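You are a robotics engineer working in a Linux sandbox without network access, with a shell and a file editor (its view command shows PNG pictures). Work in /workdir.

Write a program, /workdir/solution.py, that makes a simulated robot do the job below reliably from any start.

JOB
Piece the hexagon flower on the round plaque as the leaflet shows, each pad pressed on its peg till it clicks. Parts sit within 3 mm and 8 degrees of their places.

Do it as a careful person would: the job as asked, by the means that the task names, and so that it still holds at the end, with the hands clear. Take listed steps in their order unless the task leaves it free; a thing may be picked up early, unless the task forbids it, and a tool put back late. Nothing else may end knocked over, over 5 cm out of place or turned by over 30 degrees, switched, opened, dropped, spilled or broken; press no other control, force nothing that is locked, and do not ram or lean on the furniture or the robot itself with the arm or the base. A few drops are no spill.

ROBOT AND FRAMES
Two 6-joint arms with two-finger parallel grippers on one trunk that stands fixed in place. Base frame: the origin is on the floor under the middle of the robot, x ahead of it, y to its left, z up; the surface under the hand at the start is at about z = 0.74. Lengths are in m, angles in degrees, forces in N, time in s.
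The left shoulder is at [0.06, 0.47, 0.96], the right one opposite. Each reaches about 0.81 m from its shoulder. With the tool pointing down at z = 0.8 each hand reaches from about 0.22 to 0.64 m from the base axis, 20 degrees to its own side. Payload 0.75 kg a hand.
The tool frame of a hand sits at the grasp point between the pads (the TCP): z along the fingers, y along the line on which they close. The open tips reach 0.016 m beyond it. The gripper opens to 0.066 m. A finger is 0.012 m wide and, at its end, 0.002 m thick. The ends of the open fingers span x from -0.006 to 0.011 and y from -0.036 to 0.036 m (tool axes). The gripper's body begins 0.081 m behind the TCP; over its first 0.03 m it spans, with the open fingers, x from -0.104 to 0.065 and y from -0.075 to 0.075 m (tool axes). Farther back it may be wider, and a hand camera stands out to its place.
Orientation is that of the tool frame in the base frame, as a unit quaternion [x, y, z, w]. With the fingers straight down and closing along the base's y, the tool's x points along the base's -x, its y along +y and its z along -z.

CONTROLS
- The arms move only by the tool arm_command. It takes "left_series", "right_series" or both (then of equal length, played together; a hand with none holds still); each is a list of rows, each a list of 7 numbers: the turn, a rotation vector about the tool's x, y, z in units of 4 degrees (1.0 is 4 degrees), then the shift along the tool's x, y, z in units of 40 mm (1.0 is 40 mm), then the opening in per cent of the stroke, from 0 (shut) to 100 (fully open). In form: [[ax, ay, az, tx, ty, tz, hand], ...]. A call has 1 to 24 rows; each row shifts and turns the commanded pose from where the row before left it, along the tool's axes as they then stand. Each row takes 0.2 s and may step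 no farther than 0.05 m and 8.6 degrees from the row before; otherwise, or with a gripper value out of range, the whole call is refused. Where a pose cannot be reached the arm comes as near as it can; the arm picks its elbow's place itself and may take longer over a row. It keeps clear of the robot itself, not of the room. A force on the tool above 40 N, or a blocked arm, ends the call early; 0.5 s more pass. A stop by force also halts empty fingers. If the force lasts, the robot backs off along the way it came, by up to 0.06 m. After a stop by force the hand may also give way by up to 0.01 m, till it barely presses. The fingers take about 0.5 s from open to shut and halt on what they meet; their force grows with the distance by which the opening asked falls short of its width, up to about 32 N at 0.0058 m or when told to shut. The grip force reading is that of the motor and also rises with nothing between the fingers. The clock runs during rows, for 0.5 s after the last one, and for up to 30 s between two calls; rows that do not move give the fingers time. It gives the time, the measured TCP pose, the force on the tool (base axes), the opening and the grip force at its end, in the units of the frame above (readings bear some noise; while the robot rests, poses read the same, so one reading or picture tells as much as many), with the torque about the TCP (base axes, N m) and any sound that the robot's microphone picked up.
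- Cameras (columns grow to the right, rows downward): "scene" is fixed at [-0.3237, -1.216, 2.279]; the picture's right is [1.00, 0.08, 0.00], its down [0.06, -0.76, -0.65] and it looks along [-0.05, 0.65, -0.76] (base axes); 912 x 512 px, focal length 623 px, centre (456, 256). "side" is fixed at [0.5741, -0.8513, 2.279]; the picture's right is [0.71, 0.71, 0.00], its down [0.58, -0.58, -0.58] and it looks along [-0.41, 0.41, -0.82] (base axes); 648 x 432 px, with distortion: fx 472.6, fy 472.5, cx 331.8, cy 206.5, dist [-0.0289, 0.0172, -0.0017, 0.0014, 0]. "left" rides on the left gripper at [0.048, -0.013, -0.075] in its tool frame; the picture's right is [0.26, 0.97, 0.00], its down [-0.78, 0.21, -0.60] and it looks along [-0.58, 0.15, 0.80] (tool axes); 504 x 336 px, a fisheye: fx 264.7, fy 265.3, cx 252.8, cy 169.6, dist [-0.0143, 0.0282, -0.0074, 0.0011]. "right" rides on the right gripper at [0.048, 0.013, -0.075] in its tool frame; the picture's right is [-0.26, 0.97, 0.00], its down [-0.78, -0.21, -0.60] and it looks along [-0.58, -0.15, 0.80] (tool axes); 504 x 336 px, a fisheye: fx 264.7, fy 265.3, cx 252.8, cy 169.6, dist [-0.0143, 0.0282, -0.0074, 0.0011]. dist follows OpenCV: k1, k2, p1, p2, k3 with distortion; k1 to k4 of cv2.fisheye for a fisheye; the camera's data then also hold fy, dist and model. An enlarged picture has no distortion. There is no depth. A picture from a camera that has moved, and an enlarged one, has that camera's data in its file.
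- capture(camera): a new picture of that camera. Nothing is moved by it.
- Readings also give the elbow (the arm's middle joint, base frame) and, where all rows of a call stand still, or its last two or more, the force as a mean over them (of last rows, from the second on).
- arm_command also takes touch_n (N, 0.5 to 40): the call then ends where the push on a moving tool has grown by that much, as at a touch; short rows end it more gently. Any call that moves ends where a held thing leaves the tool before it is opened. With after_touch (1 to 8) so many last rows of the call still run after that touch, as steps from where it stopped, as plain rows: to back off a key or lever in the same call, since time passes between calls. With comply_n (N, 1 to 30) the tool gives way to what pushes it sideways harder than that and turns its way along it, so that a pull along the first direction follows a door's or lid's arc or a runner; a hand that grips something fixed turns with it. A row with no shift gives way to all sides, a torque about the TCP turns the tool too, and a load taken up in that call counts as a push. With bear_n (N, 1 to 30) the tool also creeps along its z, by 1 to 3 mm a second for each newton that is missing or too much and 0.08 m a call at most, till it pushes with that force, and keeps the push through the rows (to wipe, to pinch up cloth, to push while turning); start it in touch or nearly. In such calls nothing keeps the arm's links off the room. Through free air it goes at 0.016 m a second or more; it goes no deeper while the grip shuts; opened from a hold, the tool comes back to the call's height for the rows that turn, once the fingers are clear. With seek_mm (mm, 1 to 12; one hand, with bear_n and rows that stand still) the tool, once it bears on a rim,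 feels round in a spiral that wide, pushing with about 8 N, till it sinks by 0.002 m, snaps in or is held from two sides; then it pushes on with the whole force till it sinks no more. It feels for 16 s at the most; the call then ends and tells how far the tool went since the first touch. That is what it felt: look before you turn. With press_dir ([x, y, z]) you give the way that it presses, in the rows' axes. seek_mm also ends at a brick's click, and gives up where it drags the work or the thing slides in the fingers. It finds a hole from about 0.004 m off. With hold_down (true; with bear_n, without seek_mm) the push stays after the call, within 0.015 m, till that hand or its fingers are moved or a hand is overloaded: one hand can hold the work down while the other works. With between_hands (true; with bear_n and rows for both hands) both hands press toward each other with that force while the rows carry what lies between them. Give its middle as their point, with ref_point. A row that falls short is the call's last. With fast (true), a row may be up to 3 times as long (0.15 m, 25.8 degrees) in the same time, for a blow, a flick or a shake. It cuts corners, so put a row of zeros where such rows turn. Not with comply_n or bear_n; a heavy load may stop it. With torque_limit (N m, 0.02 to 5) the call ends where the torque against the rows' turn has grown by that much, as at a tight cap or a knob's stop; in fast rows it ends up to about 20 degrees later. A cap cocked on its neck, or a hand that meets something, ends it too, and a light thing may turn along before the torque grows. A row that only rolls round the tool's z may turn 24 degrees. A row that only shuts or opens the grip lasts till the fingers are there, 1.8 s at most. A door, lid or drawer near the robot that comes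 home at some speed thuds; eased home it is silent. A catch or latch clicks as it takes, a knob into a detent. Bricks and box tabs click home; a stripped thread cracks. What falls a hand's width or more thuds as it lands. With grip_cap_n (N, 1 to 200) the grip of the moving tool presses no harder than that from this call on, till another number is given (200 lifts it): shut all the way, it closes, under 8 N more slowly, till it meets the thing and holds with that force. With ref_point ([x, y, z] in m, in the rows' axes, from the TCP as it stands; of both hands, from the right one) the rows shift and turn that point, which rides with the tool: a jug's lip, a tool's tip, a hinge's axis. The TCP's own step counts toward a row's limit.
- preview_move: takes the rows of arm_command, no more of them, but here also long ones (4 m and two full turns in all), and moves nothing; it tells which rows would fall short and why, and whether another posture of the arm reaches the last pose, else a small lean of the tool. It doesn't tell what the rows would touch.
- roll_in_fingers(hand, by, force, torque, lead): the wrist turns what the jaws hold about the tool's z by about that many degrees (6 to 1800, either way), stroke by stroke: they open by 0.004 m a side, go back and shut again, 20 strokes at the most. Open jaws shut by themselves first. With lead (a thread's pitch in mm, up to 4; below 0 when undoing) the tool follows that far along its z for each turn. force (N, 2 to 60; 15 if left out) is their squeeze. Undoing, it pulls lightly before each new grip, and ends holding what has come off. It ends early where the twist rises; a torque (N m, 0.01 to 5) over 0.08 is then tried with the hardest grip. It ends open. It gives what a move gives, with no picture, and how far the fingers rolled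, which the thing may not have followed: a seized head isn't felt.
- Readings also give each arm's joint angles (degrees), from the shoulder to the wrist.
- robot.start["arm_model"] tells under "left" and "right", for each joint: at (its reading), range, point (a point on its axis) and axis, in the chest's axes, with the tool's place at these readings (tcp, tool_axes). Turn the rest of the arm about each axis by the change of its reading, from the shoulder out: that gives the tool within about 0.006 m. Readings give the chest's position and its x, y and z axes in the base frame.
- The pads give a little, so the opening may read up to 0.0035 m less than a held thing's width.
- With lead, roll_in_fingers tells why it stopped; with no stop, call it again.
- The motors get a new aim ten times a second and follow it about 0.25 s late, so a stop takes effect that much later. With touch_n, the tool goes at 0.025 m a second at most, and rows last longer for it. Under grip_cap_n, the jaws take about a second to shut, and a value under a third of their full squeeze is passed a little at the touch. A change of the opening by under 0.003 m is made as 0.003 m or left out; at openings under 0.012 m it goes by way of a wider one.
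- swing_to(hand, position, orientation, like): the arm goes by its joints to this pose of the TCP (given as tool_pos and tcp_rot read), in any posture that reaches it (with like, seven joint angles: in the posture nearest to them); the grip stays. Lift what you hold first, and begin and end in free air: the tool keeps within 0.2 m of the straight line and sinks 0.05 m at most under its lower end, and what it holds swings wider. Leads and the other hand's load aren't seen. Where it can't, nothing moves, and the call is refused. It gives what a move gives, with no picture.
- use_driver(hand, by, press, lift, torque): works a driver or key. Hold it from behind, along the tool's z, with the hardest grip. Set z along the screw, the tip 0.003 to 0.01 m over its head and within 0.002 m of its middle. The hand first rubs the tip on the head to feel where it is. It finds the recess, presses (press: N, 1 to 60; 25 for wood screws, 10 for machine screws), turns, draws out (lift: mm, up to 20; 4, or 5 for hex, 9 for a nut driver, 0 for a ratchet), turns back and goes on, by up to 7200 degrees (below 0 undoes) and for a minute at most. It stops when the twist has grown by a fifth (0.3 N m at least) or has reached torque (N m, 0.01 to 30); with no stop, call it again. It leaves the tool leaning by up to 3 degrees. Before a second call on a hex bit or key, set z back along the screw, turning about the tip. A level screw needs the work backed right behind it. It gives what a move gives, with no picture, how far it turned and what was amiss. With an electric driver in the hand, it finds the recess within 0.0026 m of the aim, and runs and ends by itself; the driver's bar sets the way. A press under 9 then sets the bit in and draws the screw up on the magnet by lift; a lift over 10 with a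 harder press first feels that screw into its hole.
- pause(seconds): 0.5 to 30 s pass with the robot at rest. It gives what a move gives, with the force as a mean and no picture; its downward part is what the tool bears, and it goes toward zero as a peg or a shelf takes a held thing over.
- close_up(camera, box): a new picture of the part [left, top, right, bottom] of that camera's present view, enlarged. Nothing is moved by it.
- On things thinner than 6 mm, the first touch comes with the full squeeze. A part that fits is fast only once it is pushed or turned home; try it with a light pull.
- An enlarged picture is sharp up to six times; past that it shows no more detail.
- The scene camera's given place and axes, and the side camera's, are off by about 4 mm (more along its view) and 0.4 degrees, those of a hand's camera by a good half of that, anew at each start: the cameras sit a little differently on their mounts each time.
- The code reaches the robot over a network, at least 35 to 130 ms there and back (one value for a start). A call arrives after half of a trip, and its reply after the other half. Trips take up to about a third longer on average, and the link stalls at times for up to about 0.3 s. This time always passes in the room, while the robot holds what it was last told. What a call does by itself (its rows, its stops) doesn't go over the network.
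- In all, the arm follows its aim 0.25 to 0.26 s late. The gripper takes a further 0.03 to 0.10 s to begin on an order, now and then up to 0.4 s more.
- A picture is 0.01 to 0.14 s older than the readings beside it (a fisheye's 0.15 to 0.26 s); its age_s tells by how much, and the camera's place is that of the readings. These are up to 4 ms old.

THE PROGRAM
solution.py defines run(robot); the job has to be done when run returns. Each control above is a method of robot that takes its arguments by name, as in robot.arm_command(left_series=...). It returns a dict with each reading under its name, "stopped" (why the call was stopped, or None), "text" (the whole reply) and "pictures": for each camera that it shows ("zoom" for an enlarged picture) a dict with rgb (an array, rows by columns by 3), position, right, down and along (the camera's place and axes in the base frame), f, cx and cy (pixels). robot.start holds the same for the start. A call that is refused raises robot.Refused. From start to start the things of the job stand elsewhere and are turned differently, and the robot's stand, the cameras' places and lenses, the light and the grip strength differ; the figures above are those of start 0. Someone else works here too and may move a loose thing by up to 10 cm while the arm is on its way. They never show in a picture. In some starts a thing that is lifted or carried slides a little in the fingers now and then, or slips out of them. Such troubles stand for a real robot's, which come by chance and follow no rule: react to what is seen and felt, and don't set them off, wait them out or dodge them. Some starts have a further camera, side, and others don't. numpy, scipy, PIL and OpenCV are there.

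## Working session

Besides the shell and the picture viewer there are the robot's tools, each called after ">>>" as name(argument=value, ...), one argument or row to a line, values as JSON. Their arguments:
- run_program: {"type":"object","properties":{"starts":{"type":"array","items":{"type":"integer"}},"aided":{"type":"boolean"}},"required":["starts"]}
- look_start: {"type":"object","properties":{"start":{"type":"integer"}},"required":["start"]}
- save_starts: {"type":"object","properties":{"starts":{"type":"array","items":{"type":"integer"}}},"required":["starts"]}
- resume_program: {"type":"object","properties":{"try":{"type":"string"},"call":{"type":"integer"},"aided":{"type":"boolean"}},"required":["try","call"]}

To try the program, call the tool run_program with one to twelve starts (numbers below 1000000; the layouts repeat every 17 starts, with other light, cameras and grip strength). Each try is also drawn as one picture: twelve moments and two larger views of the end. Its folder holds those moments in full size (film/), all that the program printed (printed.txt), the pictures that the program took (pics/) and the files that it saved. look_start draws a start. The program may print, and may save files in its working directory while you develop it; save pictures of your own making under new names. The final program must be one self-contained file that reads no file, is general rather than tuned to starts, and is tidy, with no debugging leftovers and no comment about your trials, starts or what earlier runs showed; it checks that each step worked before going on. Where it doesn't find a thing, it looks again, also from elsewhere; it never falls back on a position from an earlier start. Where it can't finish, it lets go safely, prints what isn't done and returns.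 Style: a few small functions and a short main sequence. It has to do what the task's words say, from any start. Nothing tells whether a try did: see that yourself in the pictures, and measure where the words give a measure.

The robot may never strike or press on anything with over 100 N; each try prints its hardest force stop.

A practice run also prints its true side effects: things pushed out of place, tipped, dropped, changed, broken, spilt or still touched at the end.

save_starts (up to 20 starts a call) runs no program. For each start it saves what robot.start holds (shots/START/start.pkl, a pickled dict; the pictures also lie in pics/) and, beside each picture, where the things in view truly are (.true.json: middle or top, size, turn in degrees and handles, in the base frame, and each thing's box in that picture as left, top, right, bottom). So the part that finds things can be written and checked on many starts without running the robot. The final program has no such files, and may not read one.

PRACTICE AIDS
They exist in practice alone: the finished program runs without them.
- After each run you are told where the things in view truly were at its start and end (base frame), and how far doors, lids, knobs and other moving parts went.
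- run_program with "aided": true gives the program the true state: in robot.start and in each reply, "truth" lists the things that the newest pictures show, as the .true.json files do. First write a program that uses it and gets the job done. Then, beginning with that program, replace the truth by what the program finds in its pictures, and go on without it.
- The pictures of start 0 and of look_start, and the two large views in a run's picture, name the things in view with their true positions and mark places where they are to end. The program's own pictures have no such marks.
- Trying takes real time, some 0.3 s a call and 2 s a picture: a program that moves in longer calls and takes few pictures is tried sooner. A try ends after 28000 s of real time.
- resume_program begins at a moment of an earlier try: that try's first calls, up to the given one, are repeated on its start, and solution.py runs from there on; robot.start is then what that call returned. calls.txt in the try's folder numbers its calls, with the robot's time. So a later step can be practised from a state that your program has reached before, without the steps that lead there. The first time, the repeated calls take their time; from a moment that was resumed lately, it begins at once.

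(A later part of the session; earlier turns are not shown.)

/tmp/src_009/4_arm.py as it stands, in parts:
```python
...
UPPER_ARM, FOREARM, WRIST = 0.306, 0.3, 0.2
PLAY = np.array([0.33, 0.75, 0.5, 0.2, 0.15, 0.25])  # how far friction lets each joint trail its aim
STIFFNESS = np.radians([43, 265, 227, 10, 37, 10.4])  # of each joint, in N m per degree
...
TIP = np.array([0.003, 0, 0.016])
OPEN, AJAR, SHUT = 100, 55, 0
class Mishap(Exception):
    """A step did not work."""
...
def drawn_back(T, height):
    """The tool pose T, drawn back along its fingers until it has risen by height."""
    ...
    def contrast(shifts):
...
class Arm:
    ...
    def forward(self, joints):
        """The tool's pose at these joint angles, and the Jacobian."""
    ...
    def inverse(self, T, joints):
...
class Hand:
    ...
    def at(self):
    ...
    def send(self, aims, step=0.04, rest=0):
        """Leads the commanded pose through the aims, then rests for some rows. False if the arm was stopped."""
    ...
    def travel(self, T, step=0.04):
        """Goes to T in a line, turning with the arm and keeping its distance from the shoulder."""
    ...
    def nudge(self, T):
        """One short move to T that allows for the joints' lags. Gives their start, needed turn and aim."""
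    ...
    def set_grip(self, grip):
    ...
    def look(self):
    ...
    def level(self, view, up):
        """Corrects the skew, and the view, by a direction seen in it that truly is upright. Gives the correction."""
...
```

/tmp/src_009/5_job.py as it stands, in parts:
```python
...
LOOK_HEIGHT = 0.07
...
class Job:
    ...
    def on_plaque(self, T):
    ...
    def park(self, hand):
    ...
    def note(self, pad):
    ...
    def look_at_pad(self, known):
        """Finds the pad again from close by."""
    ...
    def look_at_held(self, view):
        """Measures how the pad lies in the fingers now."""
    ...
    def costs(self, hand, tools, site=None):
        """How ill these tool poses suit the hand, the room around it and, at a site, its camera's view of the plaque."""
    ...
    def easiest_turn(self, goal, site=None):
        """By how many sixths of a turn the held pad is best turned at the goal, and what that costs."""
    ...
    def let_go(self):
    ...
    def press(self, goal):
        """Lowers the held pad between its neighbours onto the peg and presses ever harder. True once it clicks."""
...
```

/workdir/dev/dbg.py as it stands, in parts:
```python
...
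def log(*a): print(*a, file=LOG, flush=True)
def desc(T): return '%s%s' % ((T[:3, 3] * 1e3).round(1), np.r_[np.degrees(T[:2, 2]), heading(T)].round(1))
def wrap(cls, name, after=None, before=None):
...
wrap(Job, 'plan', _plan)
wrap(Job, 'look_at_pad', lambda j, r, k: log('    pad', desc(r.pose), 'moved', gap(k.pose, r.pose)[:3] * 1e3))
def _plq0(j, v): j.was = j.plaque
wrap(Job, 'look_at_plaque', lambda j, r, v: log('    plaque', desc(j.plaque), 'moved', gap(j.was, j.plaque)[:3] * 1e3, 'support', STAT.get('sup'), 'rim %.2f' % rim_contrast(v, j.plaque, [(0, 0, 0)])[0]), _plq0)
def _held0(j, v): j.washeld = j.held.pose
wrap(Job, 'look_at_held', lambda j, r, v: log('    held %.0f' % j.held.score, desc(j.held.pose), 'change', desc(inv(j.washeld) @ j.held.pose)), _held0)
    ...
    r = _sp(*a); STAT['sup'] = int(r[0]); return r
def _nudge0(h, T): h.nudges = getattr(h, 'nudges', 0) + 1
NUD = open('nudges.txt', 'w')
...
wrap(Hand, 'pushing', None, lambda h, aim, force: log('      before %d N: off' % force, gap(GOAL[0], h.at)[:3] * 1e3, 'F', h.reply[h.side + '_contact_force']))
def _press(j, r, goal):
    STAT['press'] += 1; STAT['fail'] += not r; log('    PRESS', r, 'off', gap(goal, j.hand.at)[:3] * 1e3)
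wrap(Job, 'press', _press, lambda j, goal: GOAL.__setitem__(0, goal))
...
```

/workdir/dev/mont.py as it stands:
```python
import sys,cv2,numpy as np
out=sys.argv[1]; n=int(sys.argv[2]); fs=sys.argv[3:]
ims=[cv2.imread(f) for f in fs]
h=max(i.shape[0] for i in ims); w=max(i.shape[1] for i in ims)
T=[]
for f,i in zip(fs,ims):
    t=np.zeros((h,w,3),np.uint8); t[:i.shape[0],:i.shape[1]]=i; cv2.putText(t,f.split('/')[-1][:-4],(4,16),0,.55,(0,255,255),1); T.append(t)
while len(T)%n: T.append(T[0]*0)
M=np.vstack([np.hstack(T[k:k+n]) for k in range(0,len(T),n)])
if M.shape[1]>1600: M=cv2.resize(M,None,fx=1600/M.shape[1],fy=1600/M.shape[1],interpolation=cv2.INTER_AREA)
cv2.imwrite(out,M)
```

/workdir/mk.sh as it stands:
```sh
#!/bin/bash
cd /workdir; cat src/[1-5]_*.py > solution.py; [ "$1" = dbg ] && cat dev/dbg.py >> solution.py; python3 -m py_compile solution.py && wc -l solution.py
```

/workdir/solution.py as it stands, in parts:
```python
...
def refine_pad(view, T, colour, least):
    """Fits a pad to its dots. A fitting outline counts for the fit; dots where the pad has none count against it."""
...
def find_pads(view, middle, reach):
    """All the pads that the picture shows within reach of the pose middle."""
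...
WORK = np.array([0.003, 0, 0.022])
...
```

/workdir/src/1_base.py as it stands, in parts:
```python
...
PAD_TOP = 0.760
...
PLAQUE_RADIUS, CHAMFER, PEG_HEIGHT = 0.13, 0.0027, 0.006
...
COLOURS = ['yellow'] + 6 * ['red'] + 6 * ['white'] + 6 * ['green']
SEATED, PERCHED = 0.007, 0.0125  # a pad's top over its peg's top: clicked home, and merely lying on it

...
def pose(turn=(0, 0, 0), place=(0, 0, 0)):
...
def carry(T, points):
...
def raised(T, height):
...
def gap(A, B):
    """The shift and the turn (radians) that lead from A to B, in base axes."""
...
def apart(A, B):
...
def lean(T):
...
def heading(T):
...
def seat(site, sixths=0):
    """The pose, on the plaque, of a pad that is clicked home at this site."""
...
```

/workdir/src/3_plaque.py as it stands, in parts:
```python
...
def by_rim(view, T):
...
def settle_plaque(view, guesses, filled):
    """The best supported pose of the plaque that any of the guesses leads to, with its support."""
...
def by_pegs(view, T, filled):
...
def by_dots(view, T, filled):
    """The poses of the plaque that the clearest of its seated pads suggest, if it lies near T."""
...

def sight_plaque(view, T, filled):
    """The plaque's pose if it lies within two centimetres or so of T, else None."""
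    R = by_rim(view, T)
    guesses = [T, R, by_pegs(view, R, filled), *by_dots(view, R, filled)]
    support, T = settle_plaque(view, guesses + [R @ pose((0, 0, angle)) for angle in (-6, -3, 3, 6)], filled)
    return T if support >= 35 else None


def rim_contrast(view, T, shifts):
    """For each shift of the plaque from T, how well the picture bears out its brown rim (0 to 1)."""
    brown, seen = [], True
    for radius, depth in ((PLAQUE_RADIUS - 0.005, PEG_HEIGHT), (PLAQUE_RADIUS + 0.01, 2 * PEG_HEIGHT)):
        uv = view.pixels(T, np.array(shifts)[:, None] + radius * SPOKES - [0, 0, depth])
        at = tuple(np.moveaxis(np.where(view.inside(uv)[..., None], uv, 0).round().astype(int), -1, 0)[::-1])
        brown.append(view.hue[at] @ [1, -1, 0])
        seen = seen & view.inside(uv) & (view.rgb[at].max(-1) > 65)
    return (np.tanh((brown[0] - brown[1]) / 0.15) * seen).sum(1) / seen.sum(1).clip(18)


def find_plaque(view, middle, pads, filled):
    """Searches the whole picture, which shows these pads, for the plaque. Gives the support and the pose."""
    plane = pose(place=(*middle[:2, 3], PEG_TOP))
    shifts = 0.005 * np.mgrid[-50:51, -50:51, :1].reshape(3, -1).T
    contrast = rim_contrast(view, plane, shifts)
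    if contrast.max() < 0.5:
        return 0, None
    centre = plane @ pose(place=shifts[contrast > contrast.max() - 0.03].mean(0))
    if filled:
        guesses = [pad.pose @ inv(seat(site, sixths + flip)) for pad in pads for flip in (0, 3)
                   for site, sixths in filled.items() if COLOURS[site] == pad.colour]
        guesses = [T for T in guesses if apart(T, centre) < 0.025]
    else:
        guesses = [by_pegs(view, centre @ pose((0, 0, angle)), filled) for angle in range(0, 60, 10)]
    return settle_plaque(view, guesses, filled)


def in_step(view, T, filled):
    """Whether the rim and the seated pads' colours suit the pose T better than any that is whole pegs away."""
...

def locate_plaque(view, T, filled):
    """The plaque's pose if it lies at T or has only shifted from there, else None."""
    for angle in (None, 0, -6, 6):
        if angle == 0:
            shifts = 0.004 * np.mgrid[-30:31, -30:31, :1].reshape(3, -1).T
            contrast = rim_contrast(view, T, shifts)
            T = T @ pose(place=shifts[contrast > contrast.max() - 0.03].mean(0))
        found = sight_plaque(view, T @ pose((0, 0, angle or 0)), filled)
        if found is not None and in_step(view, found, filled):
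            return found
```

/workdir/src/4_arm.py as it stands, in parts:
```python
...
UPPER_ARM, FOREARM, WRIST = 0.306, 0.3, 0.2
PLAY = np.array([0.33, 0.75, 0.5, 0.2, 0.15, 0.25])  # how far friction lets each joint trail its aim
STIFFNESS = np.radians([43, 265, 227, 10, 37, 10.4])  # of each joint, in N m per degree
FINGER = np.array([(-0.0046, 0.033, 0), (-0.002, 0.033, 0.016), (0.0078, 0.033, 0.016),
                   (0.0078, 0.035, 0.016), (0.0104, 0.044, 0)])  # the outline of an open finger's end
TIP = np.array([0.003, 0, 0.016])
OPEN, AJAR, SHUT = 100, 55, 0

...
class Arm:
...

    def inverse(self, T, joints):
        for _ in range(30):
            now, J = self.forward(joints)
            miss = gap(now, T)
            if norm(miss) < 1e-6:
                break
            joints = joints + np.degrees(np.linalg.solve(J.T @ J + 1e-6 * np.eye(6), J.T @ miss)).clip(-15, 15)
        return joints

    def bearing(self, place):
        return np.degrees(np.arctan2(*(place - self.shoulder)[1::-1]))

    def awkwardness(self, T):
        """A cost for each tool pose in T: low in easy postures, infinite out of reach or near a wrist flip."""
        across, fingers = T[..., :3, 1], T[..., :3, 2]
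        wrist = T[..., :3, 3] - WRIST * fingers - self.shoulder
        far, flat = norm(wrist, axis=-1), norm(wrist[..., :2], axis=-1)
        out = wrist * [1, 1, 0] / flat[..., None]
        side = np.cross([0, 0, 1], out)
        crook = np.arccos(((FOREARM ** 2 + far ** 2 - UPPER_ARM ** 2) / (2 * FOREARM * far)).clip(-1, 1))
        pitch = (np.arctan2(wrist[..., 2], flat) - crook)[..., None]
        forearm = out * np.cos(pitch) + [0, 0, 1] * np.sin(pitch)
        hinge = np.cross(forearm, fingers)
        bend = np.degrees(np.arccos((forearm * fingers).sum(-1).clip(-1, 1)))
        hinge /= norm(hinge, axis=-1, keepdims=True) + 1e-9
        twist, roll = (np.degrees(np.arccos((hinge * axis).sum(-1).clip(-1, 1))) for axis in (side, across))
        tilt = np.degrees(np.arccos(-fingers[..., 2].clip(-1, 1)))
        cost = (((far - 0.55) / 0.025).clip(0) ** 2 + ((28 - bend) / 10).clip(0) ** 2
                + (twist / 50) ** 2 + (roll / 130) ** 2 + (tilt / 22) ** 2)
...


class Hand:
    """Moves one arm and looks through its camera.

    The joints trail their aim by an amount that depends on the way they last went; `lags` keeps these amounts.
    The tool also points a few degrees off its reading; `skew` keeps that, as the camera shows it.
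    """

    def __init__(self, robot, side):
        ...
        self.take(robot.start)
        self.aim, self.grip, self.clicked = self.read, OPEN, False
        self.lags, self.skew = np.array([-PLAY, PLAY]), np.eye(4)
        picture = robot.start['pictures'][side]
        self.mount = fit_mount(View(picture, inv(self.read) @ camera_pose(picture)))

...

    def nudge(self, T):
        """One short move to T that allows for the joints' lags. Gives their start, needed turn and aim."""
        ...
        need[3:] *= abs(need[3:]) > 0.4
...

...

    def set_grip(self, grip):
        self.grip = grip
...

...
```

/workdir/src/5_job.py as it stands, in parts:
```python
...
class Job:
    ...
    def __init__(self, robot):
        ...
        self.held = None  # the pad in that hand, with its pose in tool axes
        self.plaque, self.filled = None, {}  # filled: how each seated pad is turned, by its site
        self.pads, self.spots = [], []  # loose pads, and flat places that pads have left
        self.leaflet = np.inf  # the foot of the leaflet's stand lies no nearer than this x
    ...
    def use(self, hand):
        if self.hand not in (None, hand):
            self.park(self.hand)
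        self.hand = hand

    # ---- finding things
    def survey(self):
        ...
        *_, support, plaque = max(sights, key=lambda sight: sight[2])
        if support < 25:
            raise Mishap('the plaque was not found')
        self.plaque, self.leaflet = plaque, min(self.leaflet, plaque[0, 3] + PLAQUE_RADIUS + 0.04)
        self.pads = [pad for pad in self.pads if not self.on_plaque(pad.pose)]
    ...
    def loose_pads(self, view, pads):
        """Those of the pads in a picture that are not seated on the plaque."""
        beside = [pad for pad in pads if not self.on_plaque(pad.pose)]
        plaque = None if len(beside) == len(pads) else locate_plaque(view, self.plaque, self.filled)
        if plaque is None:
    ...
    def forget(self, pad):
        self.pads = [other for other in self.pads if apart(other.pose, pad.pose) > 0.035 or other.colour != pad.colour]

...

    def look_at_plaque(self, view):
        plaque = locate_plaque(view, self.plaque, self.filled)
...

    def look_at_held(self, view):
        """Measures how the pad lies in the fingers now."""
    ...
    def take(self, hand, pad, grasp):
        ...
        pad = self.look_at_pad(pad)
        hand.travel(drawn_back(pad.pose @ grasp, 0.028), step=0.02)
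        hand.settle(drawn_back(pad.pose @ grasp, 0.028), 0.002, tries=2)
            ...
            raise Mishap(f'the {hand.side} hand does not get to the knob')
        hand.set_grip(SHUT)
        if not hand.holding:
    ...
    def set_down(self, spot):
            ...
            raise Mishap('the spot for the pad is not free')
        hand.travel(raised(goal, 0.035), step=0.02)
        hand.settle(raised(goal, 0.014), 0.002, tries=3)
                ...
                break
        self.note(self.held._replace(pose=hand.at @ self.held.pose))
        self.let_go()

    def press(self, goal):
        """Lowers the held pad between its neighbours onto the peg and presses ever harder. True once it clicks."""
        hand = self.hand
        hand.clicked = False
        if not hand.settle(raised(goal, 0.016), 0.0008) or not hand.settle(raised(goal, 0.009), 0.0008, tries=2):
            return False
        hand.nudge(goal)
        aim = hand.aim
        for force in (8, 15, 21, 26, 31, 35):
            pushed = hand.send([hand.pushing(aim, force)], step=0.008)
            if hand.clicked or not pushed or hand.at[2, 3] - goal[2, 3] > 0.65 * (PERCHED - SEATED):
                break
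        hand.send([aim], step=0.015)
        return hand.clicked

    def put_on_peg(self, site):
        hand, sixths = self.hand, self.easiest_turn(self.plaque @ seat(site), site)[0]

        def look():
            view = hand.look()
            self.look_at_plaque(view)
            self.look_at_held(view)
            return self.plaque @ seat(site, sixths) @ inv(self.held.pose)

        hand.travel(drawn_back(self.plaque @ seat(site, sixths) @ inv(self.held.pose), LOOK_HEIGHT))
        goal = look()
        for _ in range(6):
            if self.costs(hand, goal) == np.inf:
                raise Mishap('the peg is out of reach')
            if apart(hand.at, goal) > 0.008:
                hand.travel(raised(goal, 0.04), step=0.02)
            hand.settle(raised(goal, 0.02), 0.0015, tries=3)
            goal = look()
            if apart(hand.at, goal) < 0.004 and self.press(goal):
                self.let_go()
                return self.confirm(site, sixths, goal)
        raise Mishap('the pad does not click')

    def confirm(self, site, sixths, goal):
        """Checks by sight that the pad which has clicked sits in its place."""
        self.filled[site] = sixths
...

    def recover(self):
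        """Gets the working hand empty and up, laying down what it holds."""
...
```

```bash
cd /workdir && python3 - <<'EOF'
def sub(f, a, b):
    s = open(f).read(); assert s.count(a) == 1, (f, a, s.count(a)); open(f, 'w').write(s.replace(a, b))
def cut(f, a, b, new):
    s = open(f).read(); i = s.index(a); j = s.index(b, i) if b else len(s); open(f, 'w').write(s[:i] + new + s[j:])
f = 'src/3_plaque.py'
cut(f, "def sight_plaque", "def rim_contrast", '''def by_pads(pads, T, filled):
    """The poses near T at which the plaque would have one of these pads at a filled site."""
    poses = [pad.pose @ inv(seat(site, sixths + flip)) for pad in pads for flip in (0, 3)
             for site, sixths in filled.items() if COLOURS[site] == pad.colour]
    return [P for P in poses if apart(P, T) < 0.025]


''')
cut(f, "        guesses = [pad.pose @ inv(seat(site, sixths + flip))", "    else:", "        guesses = by_pads(pads, centre, filled)\n")
sub(f, "centre = plane @ pose(place=shifts[contrast > contrast.max() - 0.03].mean(0))", "centre = by_rim(view, plane @ pose(place=shifts[contrast > contrast.max() - 0.03].mean(0)))")
cut(f, "def locate_plaque", "\n\n# ----" if "\n\n# ----" in open(f).read()[open(f).read().index("def locate_plaque"):] else None, '''def locate_plaque(view, T, filled):
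    """The plaque's pose if it lies within two centimetres or so of T, else None."""
    R = by_rim(view, T)
    guesses = [T, by_pegs(view, R, filled), *by_dots(view, R, filled)]
    support, T = settle_plaque(view, guesses + [R @ pose((0, 0, angle)) for angle in (0, -3, 3, -6, 6)], filled)
    if support < 50:
        guesses = by_pads(find_pads(view, R, PLAQUE_RADIUS), R, filled)
        support, T = settle_plaque(view, [T] + [P for P in guesses if abs(heading(inv(R) @ P)) < 15], filled)
    return T if support >= 35 and in_step(view, T, filled) else None


''')

f = 'src/4_arm.py'
sub(f, "PLAY = np.array([0.33, 0.75, 0.5, 0.2, 0.15, 0.25])  # how far friction lets each joint trail its aim\n", "")
sub(f, "TIP = np.array([0.003, 0, 0.016])\n", "TIP, WORK = np.array([0.003, 0, 0.016]), np.array([0.003, 0, 0.022])  # between the fingertips, and in a held pad\n")
cut(f, "    def inverse(self", "    def bearing", "")
sub(f, '''        pitch = (np.arctan2(wrist[..., 2], flat) - crook)[..., None]
''', '''        rise = np.arctan2(wrist[..., 2], flat)
        pitch, stoop = (rise - crook)[..., None], 79 - np.degrees(rise + crook)
''')
cut(f, "        cost = (((far - 0.55)", "class Hand", '''        cost = (((stoop - 51) / 5.5).clip(0) ** 2 + ((28 - bend) / 10).clip(0) ** 2
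                + (twist / 50) ** 2 + (roll / 130) ** 2 + (tilt / 22) ** 2)
        possible = (stoop < 69) & (far < 0.6) & (flat > 0.11) & (bend > 9) & (twist < 70) & (roll < 130) & (tilt < 44)
        return np.where(possible, cost, np.inf)


''')
sub(f, '''    The joints trail their aim by an amount that depends on the way they last went; `lags` keeps these amounts.
    The tool also points a few degrees off its reading; `skew` keeps that, as the camera shows it.
''', '''    The tool points a few degrees off its reading; `skew` keeps that, as the camera shows it.
''')
sub(f, '''        self.aim, self.grip, self.clicked = self.read, OPEN, False
        self.lags, self.skew = np.array([-PLAY, PLAY]), np.eye(4)
''', '''        self.aim, self.skew, self.grip, self.clicked = self.read, np.eye(4), OPEN, False
''')
cut(f, "    def nudge(self", "    def set_grip", '''    def miss(self, T):
        """The shift of the work and the turn (radians) that would bring the tool to T."""
        return np.r_[carry(T, WORK) - carry(self.at, WORK), gap(self.at, T)[3:]]

    def steer(self, T, drop, by_wrist):
        """A short move towards T, down by drop at most. The big joints stick, so the wrist is finer sideways."""
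        miss, work = self.miss(T), carry(self.at, WORK)
        miss[2] = np.clip(miss[2], -drop, 0)
        if by_wrist:
            x, y, z = work - carry(self.read, (0, 0, -WRIST))
            miss[3:5] = (miss[5] * x - miss[1]) / z, (miss[5] * y + miss[0]) / z
        return self.send([pose(np.degrees(miss[3:]), work + miss[:3]) @ pose(place=-work) @ self.aim], step=0.01)

    def settle(self, T, within):
        """Comes down to T through free air. False if the tool stays well off it."""
        for slack in (1, 1, 1, 1.3, 1.6, 2, 2.5):
            miss = self.miss(T)
            off, tilt, turn = norm(miss[:2]), np.degrees(norm(miss[3:5])), np.degrees(abs(miss[5]))
            if max(off / within, -miss[2] / (2 * within), tilt / 2, turn) < slack:
                return True
            if not self.steer(T, 0.03, off < 0.004 and tilt < 2):
                break
        return False

    def lower(self, T):
        """Goes straight down in short steps. True if it gets to T, False if something bears the tool before that."""
        stalls = 0
        while self.miss(T)[2] < -0.0033:
            height = self.at[2, 3]
            if stalls == 3 or not self.steer(T, 0.0035, True):
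                return False
            stalls = stalls + 1 if height - self.at[2, 3] < 0.0012 else 0
        return True

    def pushing(self, aim, force):
        """The aim, moved so that the soft joints press the fingertips straight down with this force."""
        now, J = self.arm.forward(self.joints)
        torques = J.T @ np.r_[0, 0, -force, np.cross(self.at[:3, :3] @ TIP, [0, 0, -force])]
        return self.arm.forward(self.joints + torques / STIFFNESS)[0] @ inv(now) @ aim

''')

f = 'src/5_job.py'
sub(f, '''        self.plaque, self.filled = None, {}  # filled: how each seated pad is turned, by its site
''', '''        self.plaque, self.plaques = None, {}  # its pose, and where each hand last saw it
        self.filled = {}  # how each seated pad is turned, by its site
''')
sub(f, '''            self.park(self.hand)
        self.hand = hand
''', '''            self.park(self.hand)
        self.hand, self.plaque = hand, self.plaques.get(hand, self.plaque)
''')
sub(f, "        self.plaque, self.leaflet = plaque, min(", "        self.plaque, self.plaques = plaque, {}\n        self.leaflet = min(")
sub(f, "        if support < 25:", "        if support < 45:")
cut(f, "    def look_at_plaque", "    def look_at_held", '''    def sees_plaque(self, view):
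        plaque = locate_plaque(view, self.plaque, self.filled)
        if plaque is None or lean(plaque) > 14:
            return False
        self.plaque = self.plaques[self.hand] = self.hand.level(view, plaque[:3, 2]) @ plaque
        return True

    def hover(self, goal):
        """Finds the plaque again from above the goal, else from higher up. Gives the view that shows it."""
        for height in (LOOK_HEIGHT, 0.13):
            self.hand.travel(drawn_back(goal, height))
            view = self.hand.look()
            if self.sees_plaque(view):
                return view
        self.unsure = True
        raise Mishap('the plaque is not where it was')

''')
cut(f, "        hand.travel(drawn_back(pad.pose @ grasp, 0.028), step=0.02)", "        hand.set_grip(SHUT)", '''        hand.travel(raised(pad.pose @ grasp, 0.04), step=0.02)
        hand.settle(raised(pad.pose @ grasp, 0.026), 0.002)
        pad = self.look_at_pad(pad)
        if not (hand.settle(raised(pad.pose @ grasp, 0.009), 0.0015) and hand.settle(pad.pose @ grasp, 0.001)):
            raise Mishap(f'the {hand.side} hand does not get to the knob')
''')
cut(f, "        hand.travel(raised(goal, 0.035), step=0.02)", "        self.note(self.held", '''        hand.travel(raised(goal, 0.045), step=0.02)
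        hand.settle(raised(goal, 0.025), 0.002)
        hand.lower(raised(goal, -0.03))
''')
cut(f, "    def press(self", "    def recover", '''    def press(self, goal):
        """Lowers the held pad between its neighbours onto the peg and presses ever harder. True once it clicks."""
        hand = self.hand
        hand.clicked = False
        if hand.settle(raised(goal, 0.016), 0.001) and hand.lower(goal):
            aim = hand.aim
            for force in (8, 15, 21, 26, 31, 35):
                if hand.clicked or not hand.send([hand.pushing(aim, force)], step=0.008):
                    break
            hand.send([aim], step=0.015)
        return hand.clicked

    def put_on_peg(self, site):
        hand, sixths = self.hand, self.easiest_turn(self.plaque @ seat(site), site)[0]

        def goal():
            return self.plaque @ seat(site, sixths) @ inv(self.held.pose)

        for _ in range(6):
            self.look_at_held(self.hover(goal()))
            if self.costs(hand, goal()) == np.inf:
                raise Mishap('the peg is out of reach')
            hand.travel(raised(goal(), 0.04), step=0.02)
            hand.settle(raised(goal(), 0.022), 0.002)
            view = hand.look()
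            if self.sees_plaque(view):
                self.look_at_held(view)
                if apart(hand.at, goal()) < 0.007 and self.press(goal()):
                    return self.confirm(site, sixths, goal())
            hand.send([raised(hand.aim, 0.04)], step=0.02)
        raise Mishap('the pad does not click')

    def confirm(self, site, sixths, goal):
        """Lets go of the pad that has clicked, and checks by sight that it sits in its place."""
        self.let_go()
        self.filled[site] = sixths
        for height in (0, 0.03):
            view = self.hover(drawn_back(goal, height))
            pad = refine_pad(view, self.plaque @ seat(site, sixths), COLOURS[site], 10)
            if pad and norm(gap(pad.pose, self.plaque @ seat(site))[:3]) < 0.003:
                return
        del self.filled[site]
        self.unsure = True
        raise Mishap('the pad does not sit on its peg')

''')
sub('src/1_base.py', "SEATED, PERCHED = 0.007, 0.0125  # a pad's top over its peg's top: clicked home, and merely lying on it", "SEATED = 0.007  # how far the top of a pad that is clicked home lies over its peg's top")

f = 'dev/dbg.py'
cut(f, "def _plq0", "def _held0", '''def _plq0(j, v): j.was = j.plaque
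wrap(Job, 'sees_plaque', lambda j, r, v: log('    plaque', desc(j.plaque), 'moved', gap(j.was, j.plaque)[:3] * 1e3, 'support', STAT.get('sup'), '' if r else 'UNSEEN'), _plq0)
''')
cut(f, "def _nudge0", "def _press", '''def _steer0(h, *a): h.nudges = getattr(h, 'nudges', 0) + 1; h.trace = getattr(h, 'trace', [])
wrap(Hand, 'steer', lambda h, r, T, drop, w: h.trace.append('%s%.1f,%.1f' % ('' if w else 'F', norm(h.miss(T)[:2]) * 1e3, -h.miss(T)[2] * 1e3)), _steer0)
def _settle0(h, *a, **k): h.nudges = 0; h.trace = []
wrap(Hand, 'settle', lambda h, r, T, *a, **k: log('      settle n=%d' % h.nudges, -h.miss(T)[:3] * 1e3, '%.1f deg' % np.degrees(norm(h.miss(T)[3:])), '' if r else 'UNSETTLED ' + ' '.join(h.trace)), _settle0)
wrap(Hand, 'lower', lambda h, r, T: log('      lower', r, *h.trace), _settle0)
GOAL = [None]
wrap(Hand, 'pushing', None, lambda h, aim, force: log('      before %d N: off' % force, -h.miss(GOAL[0])[:3] * 1e3, 'F', h.reply[h.side + '_contact_force']))
''')
sub(f, "gap(goal, j.hand.at)[:3] * 1e3)", "-j.hand.miss(goal)[:3] * 1e3)")
EOF
./mk.sh dbg; sed -i 's/sight_plaque/locate_plaque/g' /tmp/b.py dev/bench_plaque.py; python3 /tmp/b.py | grep -v guesses | cut -c1-150; python3 -m pyflakes solution.py 2>&1 | head
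grep -nE -B7 "RECOVER" runs/009_start{3,6,13}/log.txt | grep -vE "^--" | cut -d/ -f2- | cut -c1-150 | grep -E "PLAN|pad|RECOVER"
```

```text
1036 solution.py
4.8 149 prior [381.8 158.6 761.5][ 0.   0.  29.6] rim 21 [379.4 157.4 757.3][-2.5 -0.7 29.6] fit [379.4 157.2 757.8][-2.6 -0.7 30.1]
4.0 150 prior [374.8 155.3 760.6][-0.   0.  28.4] rim 26 [379.7 159.1 755.1][ 1.5  2.  28.4] fit [378.6 158.1 758. ][-1.4 -1.1 30.2]
5.2 151 prior [375.4 154.7 761.3][ 0.  -0.  29.3] rim 24 [379.  157.8 754.6][ 0.3  2.  29.3] fit [378.5 157.2 757.4][-1.8 -0.3 30.2]
3.5 205 prior [374.2 151.7 757.1][ 0.  -0.  31.5] rim 6 [374.2 151.7 757.1][ 0.  -0.  31.5] fit [373.4 156.4 748.5][-0.7  4.6 31.8]
4.3 256 prior [375.8 162.8 762.7][-0.1  0.2 27.9] rim 3 [375.8 162.8 762.7][-0.1  0.2 27.9] fit [369.4 145.9 742.1][-0.1  7.8 31.9]
3.3 279 prior [372.1 155.1 763.1][ 0.   0.  31.7] rim 11 [366.5 157.9 760.6][ 1.   2.1 31.7] fit [379.9 156.3 759.6][-0.3 -1.7 29.4]
python3.13: No module named pyflakes
009_start3/log.txt-84-PLAN right red [ 362.7 -227.4  758.6][-0.   1.6 -0.2] tilt 8 cost 0.7 site 5 
009_start3/log.txt-86-    pad [ 361.  -221.8  760.6][-0.   0.   1.2] moved [-1.7  5.6  2. ]
009_start3/log.txt:89:RECOVER Mishap('a red pad is not where it was') pic 26 width 0.0366
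009_start6/log.txt-185-PLAN right red [ 310.5 -196.   777.5][-7.  12.6 28.6] tilt 26 cost 3.0 site 5 
009_start6/log.txt-187-    pad [ 317.  -170.6  773.9][-5.  18.6 33.4] moved [ 6.5 25.4 -3.6]
009_start6/log.txt:190:RECOVER Mishap('a red pad has turned') pic 46 width 0.0365
009_start13/log.txt-106-PLAN left red [398.3 403.5 760.5][ 0.1 -1.5  3.6] tilt 8 cost 0.8 site 2 
009_start13/log.txt-108-    pad [398.7 405.9 760.7][-0.  -0.   5.4] moved [0.4 2.4 0.2]
009_start13/log.txt:111:RECOVER Mishap('a red pad is not where it was') pic 29 width 0.036
009_start13/log.txt-203-PLAN left red [436.9 320.4 793.5][  8.6   2.2 -54.5] tilt 21 cost 1.6 site 6 
009_start13/log.txt:205:RECOVER Mishap('a red pad is not where it was') pic 56 width 0.036
```

```bash
cd /workdir && python3 dev/mont.py v/a.png 3 runs/009_start3/026.png runs/009_start6/045.png runs/009_start6/046.png runs/009_start13/029.png runs/009_start13/056.png runs/009_start13/028.png; sed -n '15,36p' runs/009_start6/log.txt | grep red;  sed -n '15,36p' runs/009_start13/log.txt | grep red; sed -n '185,193p' runs/009_start6/log.txt
```

```text
     red 21 [ 310.5 -196.   777.5][-7.  12.6 28.6] 
     red 27 [589.9 430.2 762.9][ -0.8   0.6 -90.3] 
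     red 29 [ 553.1 -253.1  757.1][ 0.3 -0.  16. ] 
     red 31 [519.2 404.5 762.5][ 0.5  0.  49.4] 
     red 31 [ 410.1 -177.5  758.7][-0.3  0.9  1. ] 
     red 33 [ 315.8 -156.1  759.8][  0.8   0.8 -87.8] 
     red 37 [412.4 402.7 762.5][-1.3 -2.5  0.1] 
     red 14 [436.9 320.4 793.5][  8.6   2.2 -54.5] 
     red 28 [ 531.2 -265.6  761.2][ 0.4  0.1 50.2] 
     red 32 [478.4 335.6 758.9][-0.3  0.7  3.6] 
     red 32 [ 415.4 -186.2  760.4][ 0.4  0.7 -2.6] 
     red 33 [475.4 408.6 758.4][-0.6 -0.   3.9] 
     red 35 [ 318.2 -176.9  759.8][-0.7 -0.1 28.5] 
     red 37 [398.3 403.5 760.5][ 0.1 -1.5  3.6] 
PLAN right red [ 310.5 -196.   777.5][-7.  12.6 28.6] tilt 26 cost 3.0 site 5 
  look 045 right t=355 real=367 q [  39.   16.  110.   15.   58. -102.] skew [-1.7  1.  -0.6]
    pad [ 317.  -170.6  773.9][-5.  18.6 33.4] moved [ 6.5 25.4 -3.6]
      settle n=0 [-0.5 -0.8  2.9] 0.3 deg
  look 046 right t=358 real=370 q [ 44.  28.  98.  11.  64. -98.] skew [-1.7  1.  -0.6]
RECOVER Mishap('a red pad has turned') pic 46 width 0.0365
PLAN right red [ 313.6 -159.   757.9][-2.1  3.  93.7] tilt 21 cost 4.6 site 5 
  look 047 right t=364 real=373 q [ 42.  11. 123.  23.  34. -69.] skew [-1.7  1.  -0.6]
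    pad [ 310.7 -153.4  759. ][ 0.   0.  94.3] moved [-2.8  5.7  1.2]
```

View /workdir/v/a.png

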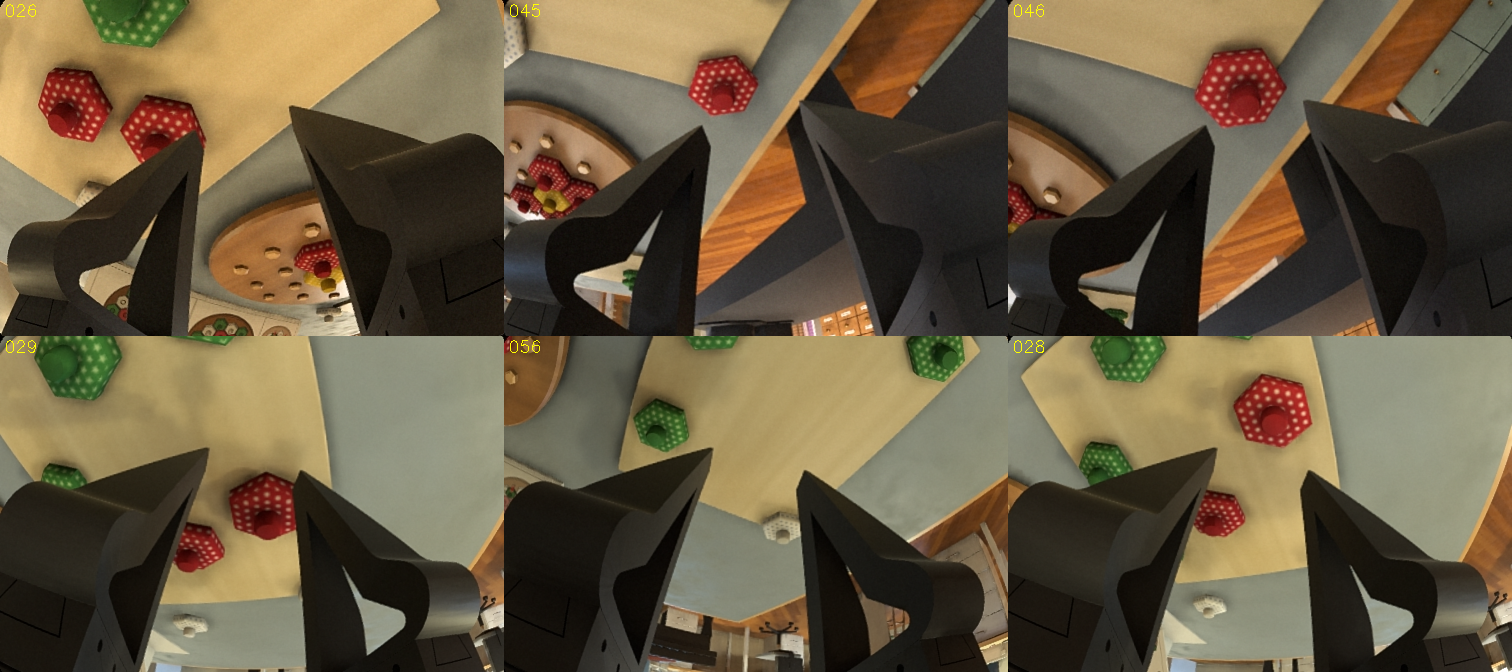

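```bash
cd /workdir && cat > dev/ed.py <<'EOF'
def sub(f, a, b):
    s = open(f).read(); assert s.count(a) == 1, (f, a, s.count(a)); open(f, 'w').write(s.replace(a, b))
def cut(f, a, b, new):
    s = open(f).read(); i = s.index(a); j = s.index(b, i) if b else len(s); open(f, 'w').write(s[:i] + new + s[j:])
B, S, P, A, J, D = ['/workdir/' + f for f in ('src/1_base.py', 'src/2_see.py', 'src/3_plaque.py', 'src/4_arm.py', 'src/5_job.py', 'dev/dbg.py')]
EOF
python3 - <<'EOF'
exec(open('/workdir/dev/ed.py').read())
sub(J, "apart(other.pose, pad.pose) > 0.035 or other.colour", "apart(other.pose, pad.pose) > 0.042 or other.colour")
sub(J, '''        beside = [pad for pad in pads if not self.on_plaque(pad.pose)]
''', '''        pads = [pad for pad in pads if pad.score > 23 or lean(pad.pose) < 7 and abs(pad.pose[2, 3] - PAD_TOP) < 0.015]
        beside = [pad for pad in pads if not self.on_plaque(pad.pose)]
''')
sub(J, '''        pad = self.look_at_pad(pad)
        if not (hand.settle(raised(pad.pose @ grasp, 0.009), 0.0015) and hand.settle(pad.pose @ grasp, 0.001)):
''', '''        pad = self.look_at_pad(pad)
        goal = pad.pose @ grasp
        if not (hand.settle(raised(goal, 0.017), 0.0015) and hand.lower(goal) and hand.settle(goal, 0.001)):
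''')
sub(D, "log('    pad', desc(r.pose),", "log('    pad %.0f' % j.lastscore, desc(r.pose),")
sub(D, "wrap(Job, 'look_at_pad'", "wrap(Job, 'loose_pads', lambda j, r, v, p: setattr(j, 'lastscore', r[0].score if r else 0))\nwrap(Job, 'look_at_pad'")
EOF
./mk.sh dbg
```

```text
1039 solution.py
```

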